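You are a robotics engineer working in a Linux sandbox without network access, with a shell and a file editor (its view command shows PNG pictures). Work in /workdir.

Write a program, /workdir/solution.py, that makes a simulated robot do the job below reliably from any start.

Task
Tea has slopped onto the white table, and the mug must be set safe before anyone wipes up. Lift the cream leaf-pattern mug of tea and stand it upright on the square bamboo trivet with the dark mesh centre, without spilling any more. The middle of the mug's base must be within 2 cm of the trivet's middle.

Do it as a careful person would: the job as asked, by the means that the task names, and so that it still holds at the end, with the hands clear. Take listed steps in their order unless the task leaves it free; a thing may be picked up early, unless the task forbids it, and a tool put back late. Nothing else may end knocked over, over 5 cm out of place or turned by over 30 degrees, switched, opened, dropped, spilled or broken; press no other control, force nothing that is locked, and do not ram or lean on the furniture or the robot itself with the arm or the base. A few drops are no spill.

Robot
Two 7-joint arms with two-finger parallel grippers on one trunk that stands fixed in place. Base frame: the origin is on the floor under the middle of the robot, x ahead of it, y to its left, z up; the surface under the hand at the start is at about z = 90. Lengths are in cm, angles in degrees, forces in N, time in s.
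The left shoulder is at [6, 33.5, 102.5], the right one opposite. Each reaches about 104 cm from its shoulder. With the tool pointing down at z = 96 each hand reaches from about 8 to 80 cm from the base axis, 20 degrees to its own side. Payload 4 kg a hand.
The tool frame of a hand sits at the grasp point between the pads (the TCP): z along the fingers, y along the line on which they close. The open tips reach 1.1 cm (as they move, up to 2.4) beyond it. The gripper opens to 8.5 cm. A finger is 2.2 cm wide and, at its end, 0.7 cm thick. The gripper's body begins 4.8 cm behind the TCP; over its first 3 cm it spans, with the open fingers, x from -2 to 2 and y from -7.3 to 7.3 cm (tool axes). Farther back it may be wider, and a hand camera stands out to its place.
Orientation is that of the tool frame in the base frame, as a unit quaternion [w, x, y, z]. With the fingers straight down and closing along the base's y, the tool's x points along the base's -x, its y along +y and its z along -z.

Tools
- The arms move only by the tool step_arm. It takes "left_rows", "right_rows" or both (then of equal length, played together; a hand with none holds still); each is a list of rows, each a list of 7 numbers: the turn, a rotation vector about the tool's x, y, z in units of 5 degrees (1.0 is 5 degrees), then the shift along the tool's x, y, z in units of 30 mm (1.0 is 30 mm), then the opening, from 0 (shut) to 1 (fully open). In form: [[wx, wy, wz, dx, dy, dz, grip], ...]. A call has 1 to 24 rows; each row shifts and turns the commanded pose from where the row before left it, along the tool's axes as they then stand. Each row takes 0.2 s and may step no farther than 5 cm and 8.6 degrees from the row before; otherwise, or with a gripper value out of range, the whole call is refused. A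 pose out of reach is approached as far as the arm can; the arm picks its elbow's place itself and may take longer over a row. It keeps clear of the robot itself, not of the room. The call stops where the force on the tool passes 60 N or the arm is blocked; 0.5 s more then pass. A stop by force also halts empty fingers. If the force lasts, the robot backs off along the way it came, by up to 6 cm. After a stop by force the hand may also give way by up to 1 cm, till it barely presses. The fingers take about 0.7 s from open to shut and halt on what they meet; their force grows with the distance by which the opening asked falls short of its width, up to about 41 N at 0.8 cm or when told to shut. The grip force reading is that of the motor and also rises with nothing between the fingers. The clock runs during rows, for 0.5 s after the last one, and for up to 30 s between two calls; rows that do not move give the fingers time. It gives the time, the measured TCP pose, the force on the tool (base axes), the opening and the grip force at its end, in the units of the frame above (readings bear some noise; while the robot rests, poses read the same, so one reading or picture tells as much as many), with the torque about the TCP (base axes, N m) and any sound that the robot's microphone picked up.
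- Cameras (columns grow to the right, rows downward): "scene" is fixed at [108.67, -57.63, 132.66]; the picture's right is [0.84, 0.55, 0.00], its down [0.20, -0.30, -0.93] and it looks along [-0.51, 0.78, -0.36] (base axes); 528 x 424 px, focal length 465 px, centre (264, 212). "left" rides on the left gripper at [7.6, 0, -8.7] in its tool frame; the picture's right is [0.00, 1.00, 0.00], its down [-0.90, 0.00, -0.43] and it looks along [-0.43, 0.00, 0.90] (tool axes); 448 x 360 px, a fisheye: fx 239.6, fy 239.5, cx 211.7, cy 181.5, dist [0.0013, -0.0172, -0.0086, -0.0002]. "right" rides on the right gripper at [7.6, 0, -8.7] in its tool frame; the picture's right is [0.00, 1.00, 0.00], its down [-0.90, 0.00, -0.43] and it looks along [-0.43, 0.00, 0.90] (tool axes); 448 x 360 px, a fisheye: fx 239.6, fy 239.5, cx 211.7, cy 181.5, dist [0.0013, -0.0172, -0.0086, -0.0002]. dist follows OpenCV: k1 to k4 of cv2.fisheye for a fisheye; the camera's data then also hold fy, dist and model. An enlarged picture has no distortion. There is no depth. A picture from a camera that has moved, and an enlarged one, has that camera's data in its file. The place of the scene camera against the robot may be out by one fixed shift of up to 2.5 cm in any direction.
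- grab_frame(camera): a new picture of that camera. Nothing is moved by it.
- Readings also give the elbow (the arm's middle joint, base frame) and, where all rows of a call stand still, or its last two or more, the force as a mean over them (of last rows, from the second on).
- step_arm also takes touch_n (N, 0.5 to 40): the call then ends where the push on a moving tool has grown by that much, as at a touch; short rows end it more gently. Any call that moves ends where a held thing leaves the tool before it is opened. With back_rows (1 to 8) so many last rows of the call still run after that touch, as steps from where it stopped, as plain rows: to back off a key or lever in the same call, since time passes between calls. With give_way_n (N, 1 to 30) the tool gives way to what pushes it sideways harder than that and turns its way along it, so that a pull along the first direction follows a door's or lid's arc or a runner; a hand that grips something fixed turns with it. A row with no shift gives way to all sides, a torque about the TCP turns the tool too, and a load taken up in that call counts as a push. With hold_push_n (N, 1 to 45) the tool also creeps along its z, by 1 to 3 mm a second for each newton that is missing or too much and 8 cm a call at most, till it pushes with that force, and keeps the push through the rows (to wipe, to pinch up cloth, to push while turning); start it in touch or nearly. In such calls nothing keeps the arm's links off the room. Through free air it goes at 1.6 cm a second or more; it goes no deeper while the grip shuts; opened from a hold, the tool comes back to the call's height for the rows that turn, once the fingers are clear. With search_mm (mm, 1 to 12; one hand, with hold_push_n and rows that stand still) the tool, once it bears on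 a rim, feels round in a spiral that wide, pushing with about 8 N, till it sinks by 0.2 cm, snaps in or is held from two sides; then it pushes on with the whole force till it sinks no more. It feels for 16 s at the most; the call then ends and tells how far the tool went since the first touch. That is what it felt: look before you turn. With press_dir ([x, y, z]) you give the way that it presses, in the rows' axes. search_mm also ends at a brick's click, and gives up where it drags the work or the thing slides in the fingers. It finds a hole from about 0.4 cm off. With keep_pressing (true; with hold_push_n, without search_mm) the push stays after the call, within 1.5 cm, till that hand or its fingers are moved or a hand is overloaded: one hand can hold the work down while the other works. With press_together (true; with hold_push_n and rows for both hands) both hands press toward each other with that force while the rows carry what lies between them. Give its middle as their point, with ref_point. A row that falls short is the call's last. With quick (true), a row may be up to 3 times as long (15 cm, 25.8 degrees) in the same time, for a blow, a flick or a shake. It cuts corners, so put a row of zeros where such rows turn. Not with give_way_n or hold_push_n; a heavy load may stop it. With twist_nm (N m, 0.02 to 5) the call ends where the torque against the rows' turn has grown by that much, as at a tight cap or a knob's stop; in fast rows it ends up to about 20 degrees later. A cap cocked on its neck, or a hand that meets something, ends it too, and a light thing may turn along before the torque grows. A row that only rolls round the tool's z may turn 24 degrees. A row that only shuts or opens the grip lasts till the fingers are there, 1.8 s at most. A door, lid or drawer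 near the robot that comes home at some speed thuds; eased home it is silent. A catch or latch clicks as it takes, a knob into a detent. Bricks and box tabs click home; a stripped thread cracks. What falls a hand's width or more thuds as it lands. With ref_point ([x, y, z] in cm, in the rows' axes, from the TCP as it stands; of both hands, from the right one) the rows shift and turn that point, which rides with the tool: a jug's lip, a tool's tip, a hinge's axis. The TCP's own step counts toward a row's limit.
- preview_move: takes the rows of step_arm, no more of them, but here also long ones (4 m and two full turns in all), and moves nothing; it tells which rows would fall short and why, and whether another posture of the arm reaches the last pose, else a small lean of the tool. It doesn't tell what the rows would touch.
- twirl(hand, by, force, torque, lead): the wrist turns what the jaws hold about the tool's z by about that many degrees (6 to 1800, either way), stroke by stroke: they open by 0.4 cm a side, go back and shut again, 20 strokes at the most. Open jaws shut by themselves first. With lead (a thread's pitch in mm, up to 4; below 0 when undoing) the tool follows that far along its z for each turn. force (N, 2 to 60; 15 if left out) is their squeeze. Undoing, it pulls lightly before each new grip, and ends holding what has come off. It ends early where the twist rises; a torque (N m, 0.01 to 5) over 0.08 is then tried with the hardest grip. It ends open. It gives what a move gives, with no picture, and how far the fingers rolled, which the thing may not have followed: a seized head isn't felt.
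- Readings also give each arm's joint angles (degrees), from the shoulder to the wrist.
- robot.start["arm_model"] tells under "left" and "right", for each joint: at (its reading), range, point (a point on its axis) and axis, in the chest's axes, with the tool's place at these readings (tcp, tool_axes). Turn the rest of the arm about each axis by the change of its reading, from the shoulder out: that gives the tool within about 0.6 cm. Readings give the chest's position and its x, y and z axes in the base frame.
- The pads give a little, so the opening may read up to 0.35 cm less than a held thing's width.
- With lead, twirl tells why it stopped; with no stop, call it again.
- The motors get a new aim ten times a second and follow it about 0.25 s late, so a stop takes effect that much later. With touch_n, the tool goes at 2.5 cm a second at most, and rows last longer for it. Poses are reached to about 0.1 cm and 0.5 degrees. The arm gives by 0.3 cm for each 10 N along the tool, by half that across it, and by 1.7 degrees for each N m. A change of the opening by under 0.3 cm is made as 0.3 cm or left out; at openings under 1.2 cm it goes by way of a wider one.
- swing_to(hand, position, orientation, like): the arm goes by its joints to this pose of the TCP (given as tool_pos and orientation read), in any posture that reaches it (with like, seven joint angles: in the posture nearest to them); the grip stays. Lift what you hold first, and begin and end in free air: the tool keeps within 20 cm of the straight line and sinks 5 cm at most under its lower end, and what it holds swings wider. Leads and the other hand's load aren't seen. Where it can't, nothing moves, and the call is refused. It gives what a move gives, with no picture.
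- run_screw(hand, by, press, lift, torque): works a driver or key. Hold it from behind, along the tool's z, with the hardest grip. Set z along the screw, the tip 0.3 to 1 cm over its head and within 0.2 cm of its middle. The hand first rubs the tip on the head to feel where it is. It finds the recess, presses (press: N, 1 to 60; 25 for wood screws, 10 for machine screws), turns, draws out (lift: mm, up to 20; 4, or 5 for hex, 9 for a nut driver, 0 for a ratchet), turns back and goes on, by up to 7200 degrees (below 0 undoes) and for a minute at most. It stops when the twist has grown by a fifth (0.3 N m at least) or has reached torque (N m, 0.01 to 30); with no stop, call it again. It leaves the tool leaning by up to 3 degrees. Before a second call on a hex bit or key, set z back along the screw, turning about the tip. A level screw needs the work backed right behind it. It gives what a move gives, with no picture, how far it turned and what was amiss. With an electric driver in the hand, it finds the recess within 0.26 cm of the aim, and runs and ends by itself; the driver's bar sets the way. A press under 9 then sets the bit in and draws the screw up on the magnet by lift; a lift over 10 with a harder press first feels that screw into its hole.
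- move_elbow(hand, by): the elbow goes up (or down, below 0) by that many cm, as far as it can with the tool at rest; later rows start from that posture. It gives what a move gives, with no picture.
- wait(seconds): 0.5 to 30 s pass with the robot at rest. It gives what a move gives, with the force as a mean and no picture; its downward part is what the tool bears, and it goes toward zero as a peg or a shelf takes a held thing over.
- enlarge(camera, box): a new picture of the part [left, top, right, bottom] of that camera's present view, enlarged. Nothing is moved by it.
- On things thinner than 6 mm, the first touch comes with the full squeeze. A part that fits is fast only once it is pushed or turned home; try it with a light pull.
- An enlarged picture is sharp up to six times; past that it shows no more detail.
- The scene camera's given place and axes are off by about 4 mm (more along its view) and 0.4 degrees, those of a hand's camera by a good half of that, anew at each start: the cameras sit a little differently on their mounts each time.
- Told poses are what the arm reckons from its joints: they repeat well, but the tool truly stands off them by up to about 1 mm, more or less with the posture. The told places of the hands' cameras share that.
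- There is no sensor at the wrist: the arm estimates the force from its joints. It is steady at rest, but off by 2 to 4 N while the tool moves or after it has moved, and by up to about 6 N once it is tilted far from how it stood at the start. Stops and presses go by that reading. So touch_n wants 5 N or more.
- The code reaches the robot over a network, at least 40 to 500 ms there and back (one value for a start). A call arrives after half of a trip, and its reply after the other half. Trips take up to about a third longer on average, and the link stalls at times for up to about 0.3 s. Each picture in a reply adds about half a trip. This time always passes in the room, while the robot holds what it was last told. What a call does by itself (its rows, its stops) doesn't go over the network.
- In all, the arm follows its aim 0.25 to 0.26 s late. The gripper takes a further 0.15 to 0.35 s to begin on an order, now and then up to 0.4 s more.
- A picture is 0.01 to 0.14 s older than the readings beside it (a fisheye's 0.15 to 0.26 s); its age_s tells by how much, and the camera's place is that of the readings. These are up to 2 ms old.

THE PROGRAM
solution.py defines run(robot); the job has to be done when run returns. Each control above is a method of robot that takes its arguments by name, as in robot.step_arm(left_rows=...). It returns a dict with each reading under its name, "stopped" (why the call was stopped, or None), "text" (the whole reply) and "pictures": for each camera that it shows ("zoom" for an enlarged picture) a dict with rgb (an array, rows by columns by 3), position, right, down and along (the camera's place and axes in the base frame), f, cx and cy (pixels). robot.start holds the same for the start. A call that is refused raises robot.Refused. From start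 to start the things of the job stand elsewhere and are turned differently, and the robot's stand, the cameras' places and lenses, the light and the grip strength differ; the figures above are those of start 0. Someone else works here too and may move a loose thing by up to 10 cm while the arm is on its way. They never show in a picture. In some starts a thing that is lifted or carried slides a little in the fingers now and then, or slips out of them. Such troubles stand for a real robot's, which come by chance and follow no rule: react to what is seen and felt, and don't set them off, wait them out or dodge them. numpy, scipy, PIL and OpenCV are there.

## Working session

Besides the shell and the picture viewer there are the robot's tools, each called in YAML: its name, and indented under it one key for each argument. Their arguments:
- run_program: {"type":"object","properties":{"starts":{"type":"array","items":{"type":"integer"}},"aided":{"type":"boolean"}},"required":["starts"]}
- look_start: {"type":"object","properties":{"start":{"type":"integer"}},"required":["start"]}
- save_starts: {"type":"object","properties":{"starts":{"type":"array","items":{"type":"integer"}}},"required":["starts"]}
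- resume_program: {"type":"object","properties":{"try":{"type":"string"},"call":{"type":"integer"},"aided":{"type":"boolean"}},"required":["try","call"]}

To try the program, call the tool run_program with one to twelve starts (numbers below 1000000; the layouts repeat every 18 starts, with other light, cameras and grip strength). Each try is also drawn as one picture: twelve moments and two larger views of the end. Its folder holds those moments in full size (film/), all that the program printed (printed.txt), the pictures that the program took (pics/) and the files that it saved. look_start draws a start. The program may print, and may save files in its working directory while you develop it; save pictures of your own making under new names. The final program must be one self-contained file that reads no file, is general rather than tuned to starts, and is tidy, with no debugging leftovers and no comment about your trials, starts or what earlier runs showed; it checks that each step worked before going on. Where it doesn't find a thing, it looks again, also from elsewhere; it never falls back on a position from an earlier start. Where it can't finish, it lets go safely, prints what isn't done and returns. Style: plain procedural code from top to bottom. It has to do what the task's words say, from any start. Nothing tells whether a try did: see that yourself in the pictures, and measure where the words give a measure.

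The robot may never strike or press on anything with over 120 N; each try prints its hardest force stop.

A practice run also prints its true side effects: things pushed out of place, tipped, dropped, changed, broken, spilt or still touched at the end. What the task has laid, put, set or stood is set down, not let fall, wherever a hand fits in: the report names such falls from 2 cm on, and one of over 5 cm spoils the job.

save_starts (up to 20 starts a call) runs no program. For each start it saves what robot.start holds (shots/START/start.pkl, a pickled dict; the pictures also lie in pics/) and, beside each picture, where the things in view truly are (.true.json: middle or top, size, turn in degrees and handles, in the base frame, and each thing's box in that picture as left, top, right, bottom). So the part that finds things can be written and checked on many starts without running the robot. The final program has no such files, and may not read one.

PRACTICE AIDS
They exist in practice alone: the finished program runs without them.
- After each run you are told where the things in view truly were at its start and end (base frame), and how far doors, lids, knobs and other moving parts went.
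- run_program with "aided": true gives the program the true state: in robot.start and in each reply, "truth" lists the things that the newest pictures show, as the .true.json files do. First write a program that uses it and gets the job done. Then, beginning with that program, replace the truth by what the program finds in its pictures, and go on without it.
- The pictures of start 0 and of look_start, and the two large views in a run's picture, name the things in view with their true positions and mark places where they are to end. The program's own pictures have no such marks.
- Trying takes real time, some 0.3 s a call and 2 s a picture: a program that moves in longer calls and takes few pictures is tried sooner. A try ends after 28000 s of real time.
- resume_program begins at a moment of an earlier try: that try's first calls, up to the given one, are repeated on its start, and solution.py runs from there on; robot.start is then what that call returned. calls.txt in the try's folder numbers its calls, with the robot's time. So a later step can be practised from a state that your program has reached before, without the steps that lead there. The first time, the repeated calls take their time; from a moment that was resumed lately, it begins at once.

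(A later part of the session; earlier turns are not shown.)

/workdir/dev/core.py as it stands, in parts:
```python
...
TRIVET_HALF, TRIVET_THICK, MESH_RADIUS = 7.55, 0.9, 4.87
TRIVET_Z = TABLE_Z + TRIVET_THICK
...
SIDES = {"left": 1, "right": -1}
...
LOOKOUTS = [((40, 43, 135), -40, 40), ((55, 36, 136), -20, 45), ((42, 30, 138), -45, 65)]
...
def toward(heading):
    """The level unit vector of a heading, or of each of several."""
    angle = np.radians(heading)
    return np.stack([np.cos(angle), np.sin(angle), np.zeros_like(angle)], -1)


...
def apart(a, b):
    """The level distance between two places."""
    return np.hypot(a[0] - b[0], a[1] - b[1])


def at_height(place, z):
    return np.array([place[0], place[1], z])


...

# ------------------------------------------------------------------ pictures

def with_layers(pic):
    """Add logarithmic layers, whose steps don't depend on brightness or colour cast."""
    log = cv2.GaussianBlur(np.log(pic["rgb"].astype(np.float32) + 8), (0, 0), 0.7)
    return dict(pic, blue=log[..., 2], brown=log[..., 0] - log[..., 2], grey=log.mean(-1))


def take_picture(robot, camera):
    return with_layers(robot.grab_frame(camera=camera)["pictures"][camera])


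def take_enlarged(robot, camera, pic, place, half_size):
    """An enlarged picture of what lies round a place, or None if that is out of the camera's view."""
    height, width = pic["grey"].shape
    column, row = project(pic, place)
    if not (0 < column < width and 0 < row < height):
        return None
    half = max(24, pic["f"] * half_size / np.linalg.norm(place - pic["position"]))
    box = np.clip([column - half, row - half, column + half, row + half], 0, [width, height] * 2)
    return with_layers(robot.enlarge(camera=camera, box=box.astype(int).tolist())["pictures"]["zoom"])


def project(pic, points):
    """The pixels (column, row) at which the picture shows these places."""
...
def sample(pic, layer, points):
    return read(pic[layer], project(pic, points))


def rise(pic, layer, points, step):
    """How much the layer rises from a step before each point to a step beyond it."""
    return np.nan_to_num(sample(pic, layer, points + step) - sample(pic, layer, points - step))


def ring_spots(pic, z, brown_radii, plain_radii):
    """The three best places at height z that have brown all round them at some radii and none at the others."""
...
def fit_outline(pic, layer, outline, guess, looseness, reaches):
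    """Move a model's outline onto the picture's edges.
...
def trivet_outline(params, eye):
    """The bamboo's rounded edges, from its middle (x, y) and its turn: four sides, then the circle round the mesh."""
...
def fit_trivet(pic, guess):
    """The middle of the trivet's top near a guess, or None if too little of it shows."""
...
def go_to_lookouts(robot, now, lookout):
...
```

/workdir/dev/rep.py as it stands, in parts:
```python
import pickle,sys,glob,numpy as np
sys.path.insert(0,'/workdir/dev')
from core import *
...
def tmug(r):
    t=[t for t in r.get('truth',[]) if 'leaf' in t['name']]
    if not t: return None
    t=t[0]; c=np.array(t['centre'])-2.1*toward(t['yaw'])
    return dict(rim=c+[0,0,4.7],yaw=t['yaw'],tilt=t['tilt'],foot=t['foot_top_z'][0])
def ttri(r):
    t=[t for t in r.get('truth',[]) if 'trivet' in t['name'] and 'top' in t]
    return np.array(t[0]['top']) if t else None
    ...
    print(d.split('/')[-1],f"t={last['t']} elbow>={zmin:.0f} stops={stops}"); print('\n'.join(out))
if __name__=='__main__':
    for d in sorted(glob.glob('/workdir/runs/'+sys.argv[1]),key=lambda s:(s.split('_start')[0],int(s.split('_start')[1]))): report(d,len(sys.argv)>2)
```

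```bash
cd /workdir && cp dev/final_v2.py solution.py && python3 dev/rep.py '024_start425' v 2>&1 | cut -c1-210 | head -130
```

```text
024_start425 t=203.0 elbow>=111 stops=4
  survey mug err [ 0.6 -0.3  0.0] handle err 3 trivet err [ 0.3 -0.1] true miss 42.8
  plan right (20, 3.0, 0, 54) hd 51->47 to [73.8 17.3 90.9] True
    step_arm t=25.4 [ 80.8 -31.4 108.3] F[-1.5 -0.3  0.0] w8.53 mug[ 86.5 -23.4  99.4] tilt 0 yaw 102.0 hd 51 
      look [-0.0  0.4 -0.1] tilt 1.2 q 0.00
    step_arm t=31.7 [ 81.3 -29.4  99.5] F[-1.3  2.0 -0.9] w8.53 mug[ 86.5 -23.4  99.4] tilt 0 yaw 102.0 hd 51 
    step_arm t=33.1 [ 81.4 -29.4  99.2] F[-2.2  1.3 -1.5] w8.53 mug[ 86.5 -23.4  99.4] tilt 0 yaw 102.0 hd 51 
      look [-0.1  0.3 -0.0] tilt 0.2 q 0.00
    step_arm t=39.3 [ 86.4 -23.1  96.2] F[-1.2  1.6 -2.6] w8.53 mug[ 86.5 -23.4  99.4] tilt 0 yaw 102.0 hd 51 
    step_arm t=40.4 [ 86.4 -23.1  96.2] F[-1.5  1.6 -2.4] w8.53 mug[ 86.5 -23.4  99.4] tilt 0 yaw 102.0 hd 51 
      look [-0.0  0.3 -0.0] tilt 0.2 q 0.00
    step_arm t=42.9 [ 86.4 -23.2  96.2] F[-1.9  2.6 -2.3] w7.97 mug[ 86.5 -23.4  99.4] tilt 0 yaw 102.0 hd 51 
    step_arm t=45.3 [ 86.4 -23.1  98.4] F[-3.5  1.2 -7.5] w7.97 mug[ 86.5 -23.3 101.6] tilt 0 yaw 102.0 hd 51 
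      look [-0.0  0.3 -0.1] tilt 0.2 q 0.00
      trivet [ 1.2 -0.3]
    step_arm t=51.5 [ 84.8 -17.4  98.5] F[-2.4  1.4 -7.5] w7.97 mug[ 84.9 -17.6 101.7] tilt 0 yaw 102.0 hd 51 
      look [ 0.0  0.4 -0.1] tilt 0.0 q 0.00
      trivet [ 1.0 -0.5]
    step_arm t=57.6 [ 83.0 -11.6  98.5] F[-1.6  1.2 -7.5] w7.97 mug[ 83.2 -11.8 101.6] tilt 0 yaw 101.0 hd 50 
      look [-0.0  0.3 -0.0] tilt 0.1 q 0.00
      trivet [ 1.0 -0.5]
    step_arm t=63.8 [81.3 -5.9 98.5] F[-1.2  1.1 -7.2] w7.97 mug[ 81.4  -6.1 101.7] tilt 0 yaw 100.0 hd 49 
      look [ 0.0  0.3 -0.1] tilt 0.1 q 0.00
      trivet [0.9 0.0]
    step_arm t=70.0 [79.6 -0.2 98.5] F[-1.3  1.2 -7.5] w7.97 mug[ 79.7  -0.4 101.7] tilt 0 yaw 100.0 hd 49 
      look [ 0.0  0.4 -0.1] tilt 0.2 q 0.00
      trivet [-0.1  0.4]
    step_arm t=77.4 [77.6  5.5 98.6] F[-2.4  0.8 -7.3] w7.97 mug[ 77.7   5.3 101.8] tilt 0 yaw 99.0 hd 48 
      look [ 0.1  0.3 -0.1] tilt 0.3 q 0.00
      trivet [0.2 0.3]
    step_arm t=82.9 [76.5  8.8 98.5] F[-2.9  0.9 -7.6] w7.97 mug[ 76.6   8.7 101.6] tilt 0 yaw 99.0 hd 48 
      look [ 0.0  0.3 -0.0] tilt 0.2 q 0.00
      trivet [-0.1  0.6]
    step_arm t=88.4 [75.3 12.2 98.5] F[-2.7  1.6 -7.9] w7.97 mug[ 75.4  12.0 101.7] tilt 1 yaw 98.0 hd 47 
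      look [ 0.1  0.3 -0.1] tilt 0.6 q 0.00
      trivet [0.1 0.2]
    step_arm t=94.5 [74.2 15.4 98.5] F[-1.8  1.1 -6.5] w7.97 mug[ 74.3  15.2 101.7] tilt 0 yaw 98.0 hd 47 
      look [ 0.0  0.4 -0.1] tilt 0.3 q 0.00
      trivet [-2.8 53.4]
    step_arm t=101.2 [74.2 15.4 97.1] F[-2.7  1.5 -4.0] w7.97 mug[ 74.3  15.3 100.3] tilt 0 yaw 98.0 hd 47 stopped in row 18 (right hand): the force on the tool changed by as much as was 
    step_arm t=103.6 [74.2 15.4 97.1] F[-2.9  1.9 -4.0] w7.97 mug[ 74.3  15.3 100.3] tilt 0 yaw 98.0 hd 47 stopped in row 8 (right hand): the force on the tool changed by as much as was a
    step_arm t=105.6 [74.2 15.4 97.1] F[-1.9  1.8 -2.5] w8.53 mug[ 74.3  15.3 100.3] tilt 0 yaw 98.0 hd 47 
    step_arm t=109.7 [68.7  9.6 99.9] F[-2.0  0.4 -2.2] w8.53 mug[ 74.3  15.3 100.3] tilt 0 yaw 98.0 hd 47 
    step_arm t=113.1 [ 68.6   9.6 120.0] F[-1.7  1.0 -1.8] w8.53 mug[ 74.3  15.3 100.3] tilt 0 yaw 98.0 hd 47 
    swing_to t=121.1 [ 40.0 -43.0 135.0] F[-0.3  1.6 -0.1] w8.53 mug[ 74.3  15.3 100.3] tilt 0 yaw 98.0 hd 40 
  survey mug err [ 0.8  0.2 -0.9] handle err 1 trivet err [-1.2 26.8] true miss 2.2
    swing_to t=133.6 [ 40.0 -43.0 135.0] F[-1.4  1.3 -1.5] w8.53 mug[ 74.3  15.3 100.3] tilt 0 yaw 98.0 hd 40 
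    move_elbow t=135.7 [ 40.0 -43.0 135.0] F[-1.5  1.2 -1.7] w8.53 mug[ 74.3  15.3 100.3] tilt 0 yaw 98.0 hd 40 
  plan left (20, 3.0, 0, 54) hd 45->29 to [72.3 44.2 90.9] True
    step_arm t=139.3 [ 68.0   8.4 108.4] F[-0.6  2.7 -0.3] w8.53 mug[ 74.3  15.3 100.3] tilt 0 yaw 98.0 hd 45 
      look [0.1 0.1 0.1] tilt 0.7 q 0.00
    step_arm t=145.5 [ 68.6   9.7 100.4] F[-1.6  2.2 -3.2] w8.53 mug[ 74.3  15.3 100.3] tilt 0 yaw 98.0 hd 45 
      look [0.0 0.2 0.1] tilt 1.1 q 0.00
    step_arm t=151.7 [74.2 15.4 97.5] F[-2.1  0.7 -1.9] w8.53 mug[ 74.3  15.3 100.3] tilt 0 yaw 98.0 hd 45 
    step_arm t=152.8 [74.2 15.4 97.5] F[-2.1  0.6 -1.9] w8.53 mug[ 74.3  15.3 100.3] tilt 0 yaw 98.0 hd 45 
      look [0.0 0.1 0.0] tilt 0.9 q 0.00
    step_arm t=155.3 [74.2 15.4 97.5] F[-2.4  1.2 -2.5] w8.0 mug[ 74.3  15.3 100.3] tilt 0 yaw 98.0 hd 45 
    step_arm t=157.3 [74.3 15.4 98.7] F[ 0.0  2.5 -8.1] w8.0 mug[ 74.3  15.3 101.5] tilt 0 yaw 98.0 hd 45 
      look [0.1 0.2 0.0] tilt 0.5 q 0.00
      trivet [-1.2 26.8]
    step_arm t=165.9 [73.9 21.4 98.7] F[-0.2  2.2 -6.2] w8.0 mug[ 74.0  21.3 101.6] tilt 0 yaw 95.0 hd 42 
      look [-0.0  0.2  0.1] tilt 0.5 q 0.00
      trivet [-0.6 -0.0]
    step_arm t=172.7 [73.0 18.1 98.7] F[-1.1  2.4 -6.4] w8.0 mug[ 73.0  18.0 101.5] tilt 1 yaw 85.0 hd 32 
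      look [0.1 0.2 0.1] tilt 0.4 q 0.00
      trivet [0.1 0.2]
    step_arm t=176.9 [73.4 17.6 98.8] F[-0.6  3.0 -7.1] w8.0 mug[ 73.4  17.4 101.6] tilt 1 yaw 82.0 hd 29 
      look [0.1 0.2 0.0] tilt 0.0 q 0.00
      trivet [0.0 0.3]
    step_arm t=183.3 [73.4 17.5 97.5] F[-0.1  3.0 -5.4] w8.0 mug[ 73.4  17.4 100.3] tilt 0 yaw 82.0 hd 29 stopped in row 16 (left hand): the force on the tool changed by as much as was a
    step_arm t=185.5 [73.4 17.5 97.5] F[ 0.0  3.0 -4.7] w8.0 mug[ 73.4  17.4 100.3] tilt 0 yaw 82.0 hd 29 stopped in row 7 (left hand): the force on the tool changed by as much as was as
    step_arm t=186.8 [73.4 17.5 97.5] F[-0.5  3.7 -2.6] w8.53 mug[ 73.4  17.4 100.3] tilt 0 yaw 82.0 hd 29 
    step_arm t=190.8 [ 66.5  13.6 100.5] F[ 0.5  3.3 -2.0] w8.53 mug[ 73.4  17.4 100.3] tilt 0 yaw 82.0 hd 29 
    step_arm t=194.3 [ 66.6  13.7 119.9] F[-1.8  2.2 -3.8] w8.53 mug[ 73.4  17.4 100.3] tilt 0 yaw 82.0 hd 29 
    swing_to t=203.0 [ 40.0  43.0 135.0] F[-0.7  2.3 -1.8] w8.53 mug[ 73.4  17.4 100.3] tilt 0 yaw 82.0 hd -40 
  survey mug err [0.1 0.0 0.0] handle err 5 trivet err [0.2 0.0] true miss 0.1
```

```bash
cd /workdir && cat > dev/tri.py <<'EOF'
import pickle,sys,glob,numpy as np,cv2
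sys.path.insert(0,'/workdir/dev')
import core
from core import *
from rep import tmug,ttri
def detail(pic,guess):
    keep={}
    real=core.fit_outline
    def spy(*a,**k):
        r=real(*a,**k); keep['r']=r; return r
    core.fit_outline=spy
    try: res=core.fit_trivet(pic,guess)
    finally: core.fit_outline=real
    return res,*keep['r']
def draw(pic,params,borne,txt):
    im=pic['rgb'].copy(); s=448/im.shape[1]; im=cv2.resize(im,(448,int(im.shape[0]*s)))
    for p,b in zip(project(pic,trivet_outline(params,pic['position'])[0]),borne): cv2.circle(im,tuple(int(v*s) for v in p),2,(0,255,0) if b else (255,0,0),-1)
    cv2.putText(im,txt,(5,18),0,.5,(255,255,0),1); out=np.zeros((448,448,3),np.uint8); out[:im.shape[0]]=im[:448]; return out
def center(pic,z):
    h,w=pic['rgb'].shape[:2]
    d=pic['along']+pic['right']*(w/2-pic['cx'])/pic['f']+pic['down']*(h/2-pic['cy'])/pic['f']
    return pic['position']+d*(z-pic['position'][2])/d[2]
if __name__=='__main__':
    L=pickle.load(open('/workdir/runs/024_start425/log.pkl','rb')); ims=[]; t=0
    for name,kw,r in L:
        t=r.get('t',t)
        if name=='grab_frame' and 94<t<97 and kw['camera']=='left':
            im=np.zeros((448,448,3),np.uint8); im[:360]=r['pictures']['left']['rgb']; ims.append(im)
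        if name=='enlarge' and 88<t<130:
            pic=with_layers(r['pictures']['zoom']); g=center(pic,TRIVET_Z)
            res,params,borne=detail(pic,g)
            print(t,kw,g.round(1),res,borne[:60].sum(),borne[60:].sum())
            ims.append(draw(pic,params,borne,f"{t} {kw['camera']} {borne[:60].sum()} {borne[60:].sum()} {None if res is None else res[:2].round()}"))
    ims=(ims+[0*ims[0]]*12)[:12]
    cv2.imwrite('/workdir/dev/tri.png',np.vstack([np.hstack(ims[i:i+4]) for i in (0,4,8)])[...,::-1])
EOF
python3 dev/tri.py
```

```text
88.4 {'camera': 'left', 'box': [155, 77, 250, 172]} [75.0 17.3 90.9] None 19 20
88.4 {'camera': 'left', 'box': [155, 75, 249, 169]} [75.8 16.8 90.9] [74.4 17.4 90.9] 33 13
88.4 {'camera': 'left', 'box': [184, 57, 242, 115]} [85.3  4.2 90.9] None 11 11
94.5 {'camera': 'left', 'box': [156, 76, 251, 171]} [75.0 16.8 90.9] [74.4 17.4 90.9] 33 16
94.5 {'camera': 'left', 'box': [13, 185, 110, 282]} [72.5 74.3 90.9] None 22 9
121.1 {'camera': 'left', 'box': [168, 63, 244, 140]} [81.5 10.5 90.9] None 20 7
121.1 {'camera': 'right', 'box': [119, 34, 181, 95]} [81.2 24.5 90.9] None 13 3
121.1 {'camera': 'left', 'box': [10, 194, 106, 290]} [71.1 77.1 90.9] None 22 6
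121.1 {'camera': 'right', 'box': [50, 21, 101, 72]} [72.2 81.9 90.9] None 16 8
121.1 {'camera': 'right', 'box': [106, 40, 180, 115]} [74.6 21.5 90.9] None 23 6
```

View /workdir/dev/tri.png

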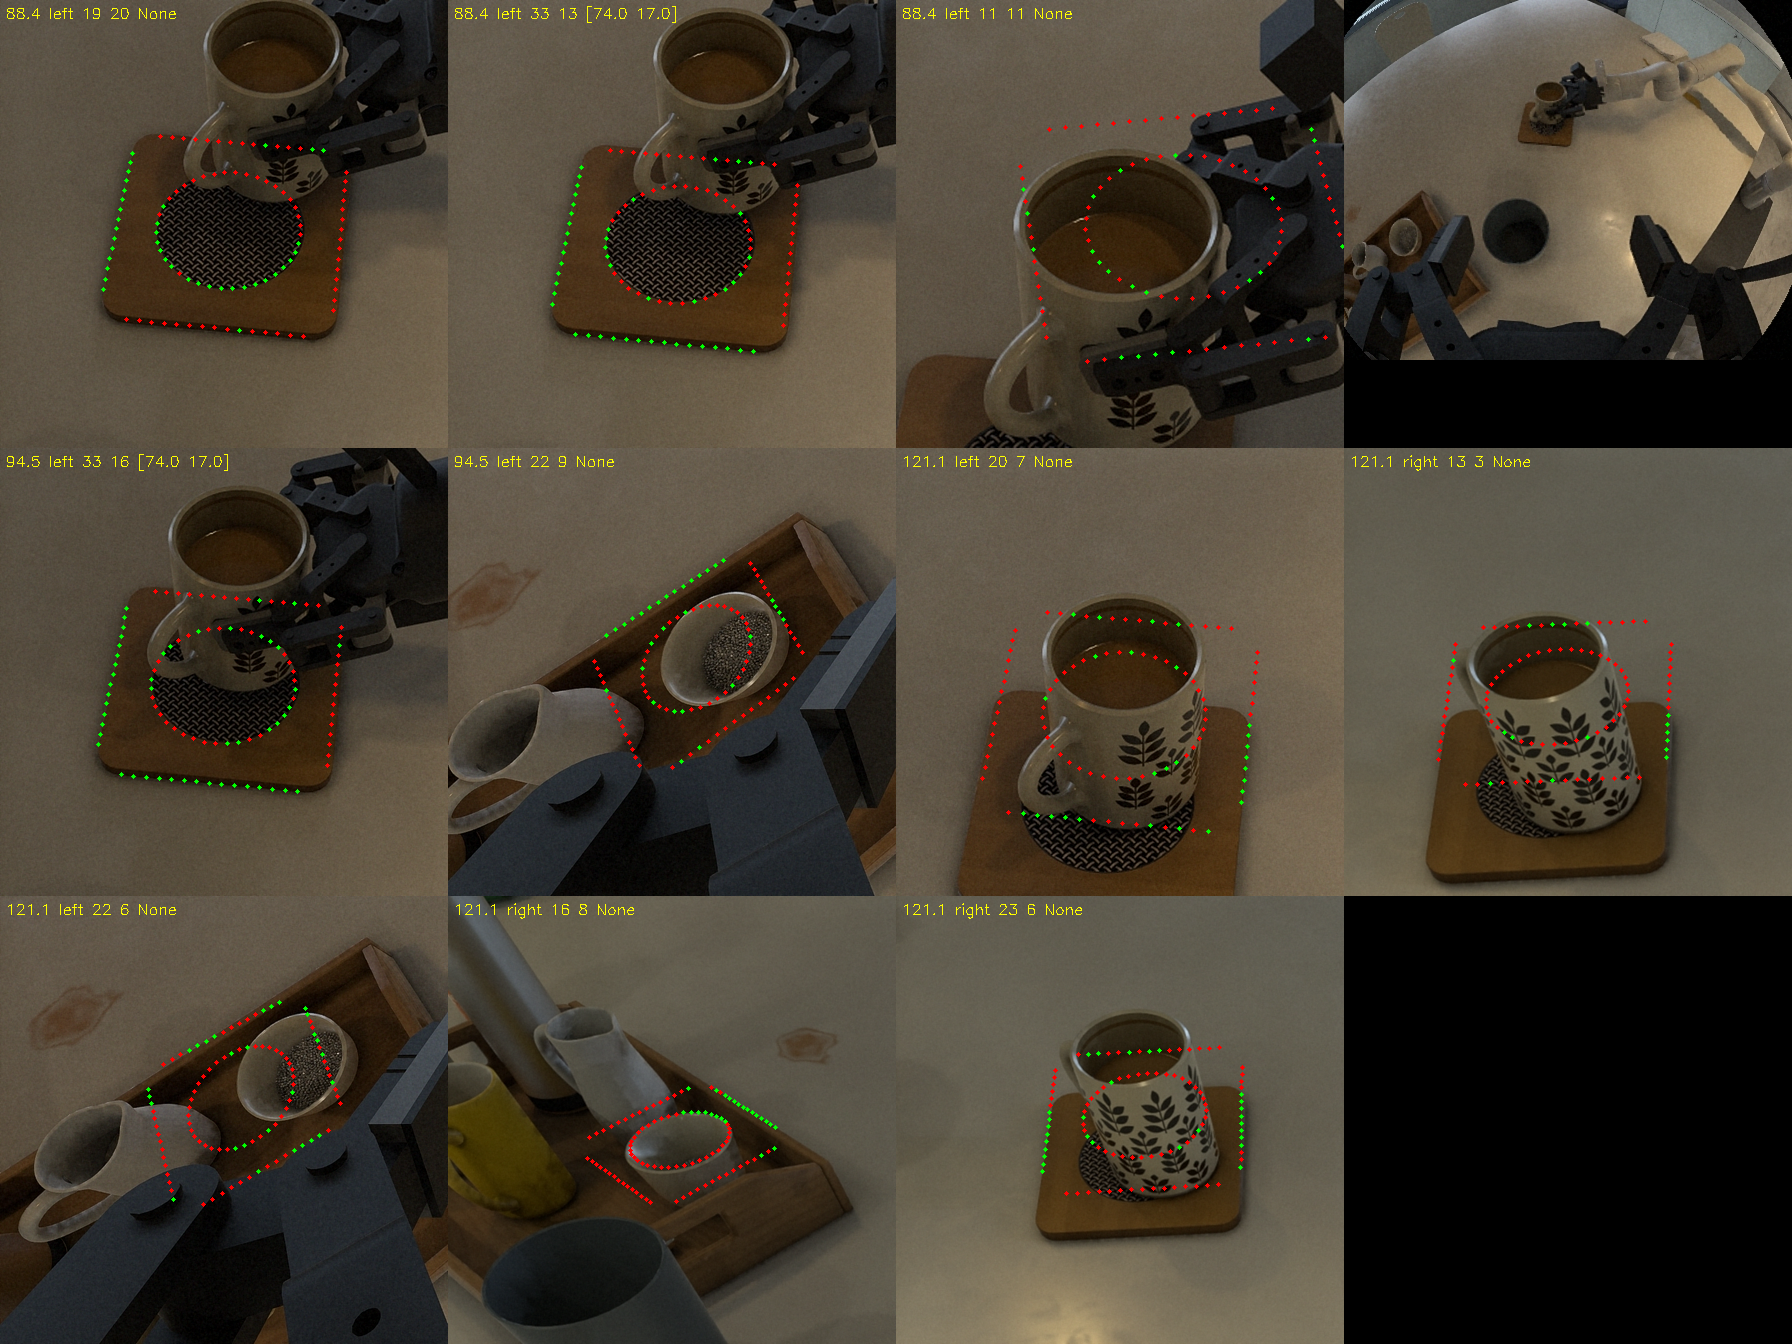

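```bash
cd /workdir && cat > dev/inj_cands.py <<'EOF'

# ---- test only: photograph all candidates for the trivet, and the clutter, from every lookout
def _run(robot):
    now = dict(robot.start)
    for lookout in LOOKOUTS:
        go_to_lookouts(robot, now, lookout)
        for hand in SIDES:
            pic = take_picture(robot, hand)
            for spot in ring_spots(pic, TRIVET_Z, [6.3], [3.2, 11.5]) + ring_spots(pic, TRIVET_Z, [6.3], [3.2])[:2]:
                take_enlarged(robot, hand, pic, spot, 14)
EOF
cat dev/core.py dev/tail.py dev/inj_cands.py > solution.py; du -sh runs; df -h /workdir | tail -1; ls runs/*/log.pkl | sed 's/_start.*//' | uniq -c
```

```text
4.7G	runs
/dev/vda        252G  6.5G   75G   8% /
      1 runs/002
      9 runs/003
      1 runs/006
      3 runs/007
      3 runs/008
      6 runs/009
      9 runs/010
      6 runs/011
      8 runs/012
      3 runs/013
      8 runs/014
      8 runs/018
      8 runs/019
      8 runs/020
      7 runs/021
      1 runs/024
```

run_program:
  starts: [425,443,445,461,463,449]
  aided: true

```text
start 425: the program ran to its end; ended at 43 s after 43 calls; force stops 0; side effects: none; picture: runs/025_start425/film.png
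truly, at the start (base frame, cm): leaf pattern mug middle [86.1, -21.3, 94.7], turned 102.0 degrees; bamboo trivet top [73.5, 17.4, 90.9], turned 129.0 degrees; small table bin middle [50.5, 43.5, 96.5], turned -90.0 degrees
truly, at the end (base frame, cm): leaf pattern mug middle [86.1, -21.3, 94.7], turned 102.0 degrees; bamboo trivet top [73.5, 17.4, 90.9], turned 129.0 degrees

start 443: the program ran to its end; ended at 30 s after 44 calls; force stops 0; side effects: none; picture: runs/025_start443/film.png
truly, at the start (base frame, cm): leaf pattern mug middle [86.1, -21.3, 94.7], turned 102.0 degrees; bamboo trivet top [73.5, 17.4, 90.9], turned 129.0 degrees; small table bin middle [50.5, 43.5, 96.5], turned -90.0 degrees
truly, at the end (base frame, cm): leaf pattern mug middle [86.1, -21.3, 94.7], turned 102.0 degrees; bamboo trivet top [73.5, 17.4, 90.9], turned 129.0 degrees

start 445: the program ran to its end; ended at 47 s after 43 calls; force stops 0; side effects: none; picture: runs/025_start445/film.png
truly, at the start (base frame, cm): leaf pattern mug middle [72.3, -18.2, 94.7], turned 102.0 degrees; bamboo trivet top [76.6, 23.8, 90.9], turned 140.0 degrees; bamboo trivet middle [76.7, 23.8, 90.4], turned 144.0 degrees
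truly, at the end (base frame, cm): leaf pattern mug middle [72.3, -18.2, 94.7], turned 102.0 degrees; bamboo trivet top [76.6, 23.8, 90.9], turned 140.0 degrees

start 461: the program ran to its end; ended at 24 s after 43 calls; force stops 0; side effects: none; picture: runs/025_start461/film.png
truly, at the start (base frame, cm): leaf pattern mug middle [86.1, -21.3, 94.7], turned 102.0 degrees; bamboo trivet top [73.5, 17.4, 90.9], turned 129.0 degrees; small table bin middle [50.5, 43.5, 96.5], turned -90.0 degrees
truly, at the end (base frame, cm): leaf pattern mug middle [86.1, -21.3, 94.7], turned 102.0 degrees; bamboo trivet top [73.5, 17.4, 90.9], turned 129.0 degrees

start 463: the program ran to its end; ended at 35 s after 44 calls; force stops 0; side effects: none; picture: runs/025_start463/film.png
truly, at the start (base frame, cm): leaf pattern mug middle [72.3, -18.2, 94.7], turned 102.0 degrees; bamboo trivet top [76.6, 23.8, 90.9], turned 140.0 degrees; bamboo trivet middle [76.7, 23.8, 90.4], turned 144.0 degrees
truly, at the end (base frame, cm): leaf pattern mug middle [72.3, -18.2, 94.7], turned 102.0 degrees; bamboo trivet top [76.6, 23.8, 90.9], turned 140.0 degrees

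start 449: the program ran to its end; ended at 56 s after 44 calls; force stops 0; side effects: none; picture: runs/025_start449/film.png
truly, at the start (base frame, cm): leaf pattern mug middle [72.5, 7.8, 94.7], turned 57.0 degrees; bamboo trivet top [86.8, 24.5, 90.9], turned 10.0 degrees; paper napkin middle [68.5, -40.6, 91.2], its own corners [[68.9, -28.6, 91.1], [56.7, -38.2, 91.2], [68.2, -52.6, 91.0], [80.3, -43.0, 91.2]], 100% lying open; paper napkin middle [68.8, -40.7, 91.5], its own corners [[68.8, -29.3, 93.2], [57.0, -38.7, 91.4], [68.8, -52.7, 91.4], [80.6, -42.7, 91.5]], 100% lying open; paper napkin middle [68.7, -40.5, 90.8], its own corners [[68.9, -28.5, 90.8], [56.9, -38.3, 90.8], [68.6, -52.5, 90.7], [80.5, -42.7, 90.8]], 100% lying open; paper napkin middle [68.7, -40.3, 90.3], its own corners [[69.0, -28.3, 90.3], [56.9, -38.1, 90.3], [68.5, -52.4, 90.1], [80.6, -42.6, 90.3]], 100% lying open; paper napkin middle [69.1, -40.8, 91.3], its own corners [[69.0, -28.7, 91.3], [57.3, -38.9, 91.3], [69.3, -52.8, 91.2], [81.0, -42.6, 91.3]], 100% lying open; paper napkin middle [68.8, -40.5, 90.1], its own corners [[68.5, -28.5, 90.1], [56.9, -38.7, 90.0], [69.1, -52.5, 89.9], [80.7, -42.3, 90.1]], 100% lying open; paper napkin middle [69.0, -40.9, 90.9], its own corners [[68.7, -28.9, 90.9], [57.1, -39.1, 90.9], [69.3, -52.9, 90.8], [80.9, -42.7, 90.9]], 100% lying open; paper napkin middle [68.9, -40.8, 90.5], its own corners [[69.0, -28.7, 90.5], [57.1, -38.7, 90.5], [68.9, -52.8, 90.4], [80.8, -42.9, 90.5]], 100% lying open; paper napkin middle [68.8, -40.8, 90.4], its own corners [[69.1, -28.8, 90.4], [57.0, -38.5, 90.4], [68.4, -52.8, 90.2], [80.6, -43.2, 90.4]], 100% lying open; paper napkin middle [69.1, -40.6, 90.2], its own corners [[68.8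, -28.5, 90.2], [57.2, -38.7, 90.1], [69.3, -52.6, 90.0], [80.9, -42.4, 90.2]], 100% lying open
truly, at the end (base frame, cm): leaf pattern mug middle [72.5, 7.8, 94.7], turned 57.0 degrees; bamboo trivet top [86.8, 24.5, 90.9], turned 10.0 degrees
```

```bash
cd /workdir && cp dev/final_v2.py solution.py && cat > dev/triset.py <<'EOF'
import pickle,sys,glob,numpy as np
sys.path.insert(0,'/workdir/dev')
from core import *
from rep import tmug,ttri
from tri import center
rng=np.random.default_rng(0)
P=[];N=[]
for d in sorted(glob.glob('/workdir/runs/*')):
    if not glob.glob(d+'/log.pkl') or int(d.split('/')[-1][:3])<8: continue
    L=pickle.load(open(d+'/log.pkl','rb')); g=m=None; t=0; p=[]; n=[]; incarry=False
    for name,kw,r in L:
        g=ttri(r) if ttri(r) is not None else g; m=tmug(r) or m; t=r.get('t',t)
        if name=='>carry': incarry=True
        if name=='<carry': incarry=False
        if name=='enlarge' and g is not None:
            z=r['pictures']['zoom']; c=center(z,TRIVET_Z)
            half=z['rgb'].shape[1]/2/z['f']*np.linalg.norm(c-z['position'])
            e=dict(run=d.split('/')[-1],t=t,cam=kw['camera'],pic={k:v for k,v in z.items()},true=g,c=c,mug=m and m['rim'],carry=incarry)
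            if apart(c,g)<4.5 and half>11: p.append(e)
            elif apart(c,g)>6: n.append(e)
    near=[e for e in p if e['mug'] is not None and apart(e['mug'],e['true'])<14]; far=[e for e in p if not any(e is x for x in near)]
    pick=lambda a,k:[a[i] for i in rng.permutation(len(a))[:k]]
    big='425' in d
    P+=pick(near,20 if big else 5)+pick(far,6 if big else 2); N+=n if '025_' in d or big else pick(n,2)
pickle.dump((P,N),open('/tmp/tri.pkl','wb')); print(len(P),len(N))
EOF
timeout 570 python3 dev/triset.py; nproc
```

```text
454 298
2
```

```bash
cd /workdir && cat > dev/trieval.py <<'EOF'
import pickle,sys,numpy as np,cv2
sys.path.insert(0,'/workdir/dev')
from core import *
from multiprocessing import Pool
P,N=pickle.load(open('/tmp/tri.pkl','rb'))
def outline4(params, eye):
    middle = at_height(params, TRIVET_Z - 0.2)
    sides = params[2] + np.repeat([0, 90, 180, 270], 15)
    out, along = toward(sides), toward(sides + 90)
    square = middle + TRIVET_HALF * out + np.tile(np.linspace(-5.8, 5.8, 15), 4)[:, None] * along
    square[:, 2] -= params[3] * (((eye - square) * out).sum(1) > 0)
    ways = np.arange(0, 360, 9.0)
    return (np.vstack([square, middle + MESH_RADIUS * toward(ways)]), np.vstack([along, toward(ways + 90)]), np.vstack([-out, toward(ways)]))
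def fit(pic,guess,loose,d0):
    outline=lambda p: outline4(p,pic['position'])
    steps = np.arange(-2.4, 2.5, 0.4)
    moves = np.stack(np.meshgrid(steps, steps, 0), -1).reshape(-1, 1, 3)
    tries = []
    for turn in range(0, 90, 5):
        points, _, rising = outline([guess[0], guess[1], turn,d0])
        score = np.clip(rise(pic, "brown", points + moves, 0.4 * rising), -0.3, 0.3).sum(1)
        tries.append((score.max(), *(guess + moves[score.argmax(), 0])[:2], turn,d0))
    params, borne = fit_outline(pic, "brown", outline, max(tries)[1:], np.array([3, 3, 20, loose]), [0.8, 0.5, 0.3])
    across = outline(params)[2][borne, :2]
    mid=at_height(params,TRIVET_Z)
    ways=np.arange(0,360,6.0); w=toward(ways+params[2]); edge=TRIVET_HALF/np.abs(toward(ways)).max(1)
    inner=mid+((np.minimum(edge,9)+MESH_RADIUS)/2)[:,None]*w; outer=mid+(edge+2)[:,None]*w
    bi,bo=sample(pic,'brown',inner),sample(pic,'brown',outer); gi=sample(pic,'grey',inner)
    contrast=np.mean(bi-bo>0.25)
    ref=np.nanmedian(np.where(bi-bo>0.25,bi,np.nan)) if contrast>0 else 0; refg=np.nanmedian(np.where(bi-bo>0.25,gi,np.nan)) if contrast>0 else 0
    even=np.mean((bi-bo>0.25)&(np.abs(gi-refg)<0.2))
    return dict(p=params,sq=borne[:60].sum(),ci=borne[60:].sum(),eig=np.linalg.eigvalsh(across.T@across)[0],contrast=contrast,even=even)
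def one(a):
    kind,i=a; e=(P if kind=='P' else N)[i]; pic=with_layers(e['pic']); rng=np.random.default_rng(i); out=[]
    for k in range(1 if kind=='P' else 3):
        g=(e['true'] if kind=='P' else e['c'])+np.r_[rng.uniform(-1,1,2)*(1.2 if kind=='P' else 3),0]
        out.append((kind,i,g,fit(pic,g,1e-4,0.63),fit(pic,g,0.4,0.4)))
    return out
if __name__=='__main__':
    with Pool(2) as p: R=sum(p.map(one,[('P',i) for i in range(len(P))]+[('N',i) for i in range(len(N))],10),[])
    pickle.dump(R,open('/tmp/triR.pkl','wb'))
EOF
time timeout 570 python3 dev/trieval.py 2>&1 | grep -v -i warn | tail -3
cat > /tmp/an.py <<'EOF'
import pickle,sys,numpy as np
sys.path.insert(0,'/workdir/dev')
from core import *
P,N=pickle.load(open('/tmp/tri.pkl','rb')); R=pickle.load(open('/tmp/triR.pkl','rb'))
np.set_printoptions(precision=2,suppress=True,linewidth=200)
for v,name in ((3,'fixed'),(4,'free')):
    pos=[r for r in R if r[0]=='P']; neg=[r for r in R if r[0]=='N' and apart(r[v]['p'],N[r[1]]['true'])>2]
    ok=lambda f: f['sq']>=20 and f['sq']+f['ci']>=36 and f['eig']>=10
    err=np.array([apart(r[v]['p'],P[r[1]]['true']) for r in pos]); acc=np.array([ok(r[v]) for r in pos])
    print(name,'accepted',acc.mean(),'err pct',np.percentile(err[acc],[50,90,99,100]),'false acc',sum(ok(r[v]) for r in neg),'of',len(neg))
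    for key in ('sq','ci','tot','eig','contrast','even'):
        get=lambda r: r[v]['sq']+r[v]['ci'] if key=='tot' else r[v][key]
        print('  ',key,'pos',np.percentile([get(r) for r in pos],[0,1,5,25,50]),'neg',np.percentile([get(r) for r in neg],[50,95,99,100]),'neg accepted',np.array([get(r) for r in neg if ok(r[v])][:14]))
    if v==4: print('depth',np.percentile([r[v]['p'][3] for r in pos],[0,5,25,50,75,95,100]))
EOF
python3 /tmp/an.py
```

```text
fixed accepted 0.9030837004405287 err pct [0.47 0.89 1.28 1.65] false acc 6 of 882
   sq pos [11. 14. 19. 29. 32.] neg [ 8.   19.   25.19 31.  ] neg accepted [28 28 31 31 25 26]
   ci pos [ 2.  3.  8. 13. 21.] neg [ 4. 10. 15. 19.] neg accepted [ 8 13 12 12 11 10]
   tot pos [15.   22.53 33.   44.   52.5 ] neg [11.   26.95 36.   43.  ] neg accepted [36 41 43 43 36 36]
   eig pos [ 6.43  7.03 11.78 18.38 22.57] neg [ 3.5   9.04 12.07 16.62] neg accepted [11.42 12.82 15.98 16.62 12.06 14.79]
   contrast pos [0.18 0.47 0.52 0.68 0.8 ] neg [0.28 0.48 0.65 0.78] neg accepted [0.58 0.77 0.42 0.42 0.7  0.4 ]
   even pos [0.1  0.18 0.33 0.55 0.72] neg [0.21 0.37 0.5  0.6 ] neg accepted [0.52 0.47 0.23 0.23 0.38 0.28]
free accepted 0.9427312775330396 err pct [0.52 1.01 1.59 1.96] false acc 5 of 880
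   sq pos [12. 15. 25. 36. 45.] neg [ 8.   21.05 26.   37.  ] neg accepted [30 37 31 29 31]
   ci pos [ 1.  3.  8. 18. 23.] neg [ 4.   10.   13.21 18.  ] neg accepted [ 9  6 14 11 11]
   tot pos [15. 22. 33. 56. 66.] neg [12. 28. 34. 45.] neg accepted [39 43 45 40 42]
   eig pos [ 2.84  6.96 13.61 24.29 28.03] neg [ 3.89  9.29 11.81 16.2 ] neg accepted [15.82 11.88 13.93 15.7  16.  ]
   contrast pos [0.18 0.43 0.51 0.68 0.79] neg [0.27 0.48 0.65 0.78] neg accepted [0.58 0.57 0.75 0.42 0.42]
   even pos [0.07 0.2  0.33 0.55 0.73] neg [0.2  0.37 0.49 0.58] neg accepted [0.52 0.57 0.52 0.2  0.2 ]
depth [-0.26  0.01  0.82  0.92  1.01  1.28  1.49]
real	2m5.850s
user	3m59.569s
sys	0m1.561s
```

```bash
cd /workdir && cat > /tmp/show.py <<'EOF'
import pickle,sys,numpy as np,cv2
sys.path.insert(0,'/workdir/dev')
from core import *
from trieval import outline4,P,N
R=pickle.load(open('/tmp/triR.pkl','rb'))
ok=lambda f: f['sq']>=20 and f['sq']+f['ci']>=36 and f['eig']>=10
def tile(e,f,txt):
    pic=e['pic']; im=pic['rgb'].copy(); s=320/max(im.shape[:2]); im=cv2.resize(im,None,fx=s,fy=s); im=np.clip(im*1.4,0,255).astype(np.uint8)
    for p in project(pic,outline4(f['p'],pic['position'])[0]): cv2.circle(im,tuple(int(v*s) for v in p),1,(0,255,0),-1)
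    out=np.zeros((320,320,3),np.uint8); out[:im.shape[0],:im.shape[1]]=im
    cv2.putText(out,f"{txt} {e['run'][4:]} {f['sq']}+{f['ci']} c{f['contrast']:.2f} e{f['even']:.2f}",(3,14),0,.42,(255,255,0),1); return out
ims=[]
for r in R:
    for v in (3,4):
        if r[0]=='N' and ok(r[v]) and apart(r[v]['p'],N[r[1]]['true'])>2: ims.append(tile(N[r[1]],r[v],'FALSE')); break
pos=[r for r in R if r[0]=='P']
for r in sorted(pos,key=lambda r:r[4]['sq']+r[4]['ci'])[:40:4]: ims.append(tile(P[r[1]],r[4],'low %.1f'%apart(r[4]['p'],P[r[1]]['true'])))
for r in sorted([r for r in pos if ok(r[4])],key=lambda r:r[4]['even'])[:6]: ims.append(tile(P[r[1]],r[4],'uneven %.1f'%apart(r[4]['p'],P[r[1]]['true'])))
ims=(ims+[0*ims[0]]*24)[:24]
cv2.imwrite('/workdir/dev/tri.png',np.vstack([np.hstack(ims[i:i+6]) for i in (0,6,12,18)])[...,::-1])
EOF
python3 /tmp/show.py
```

```text
(no output)
```

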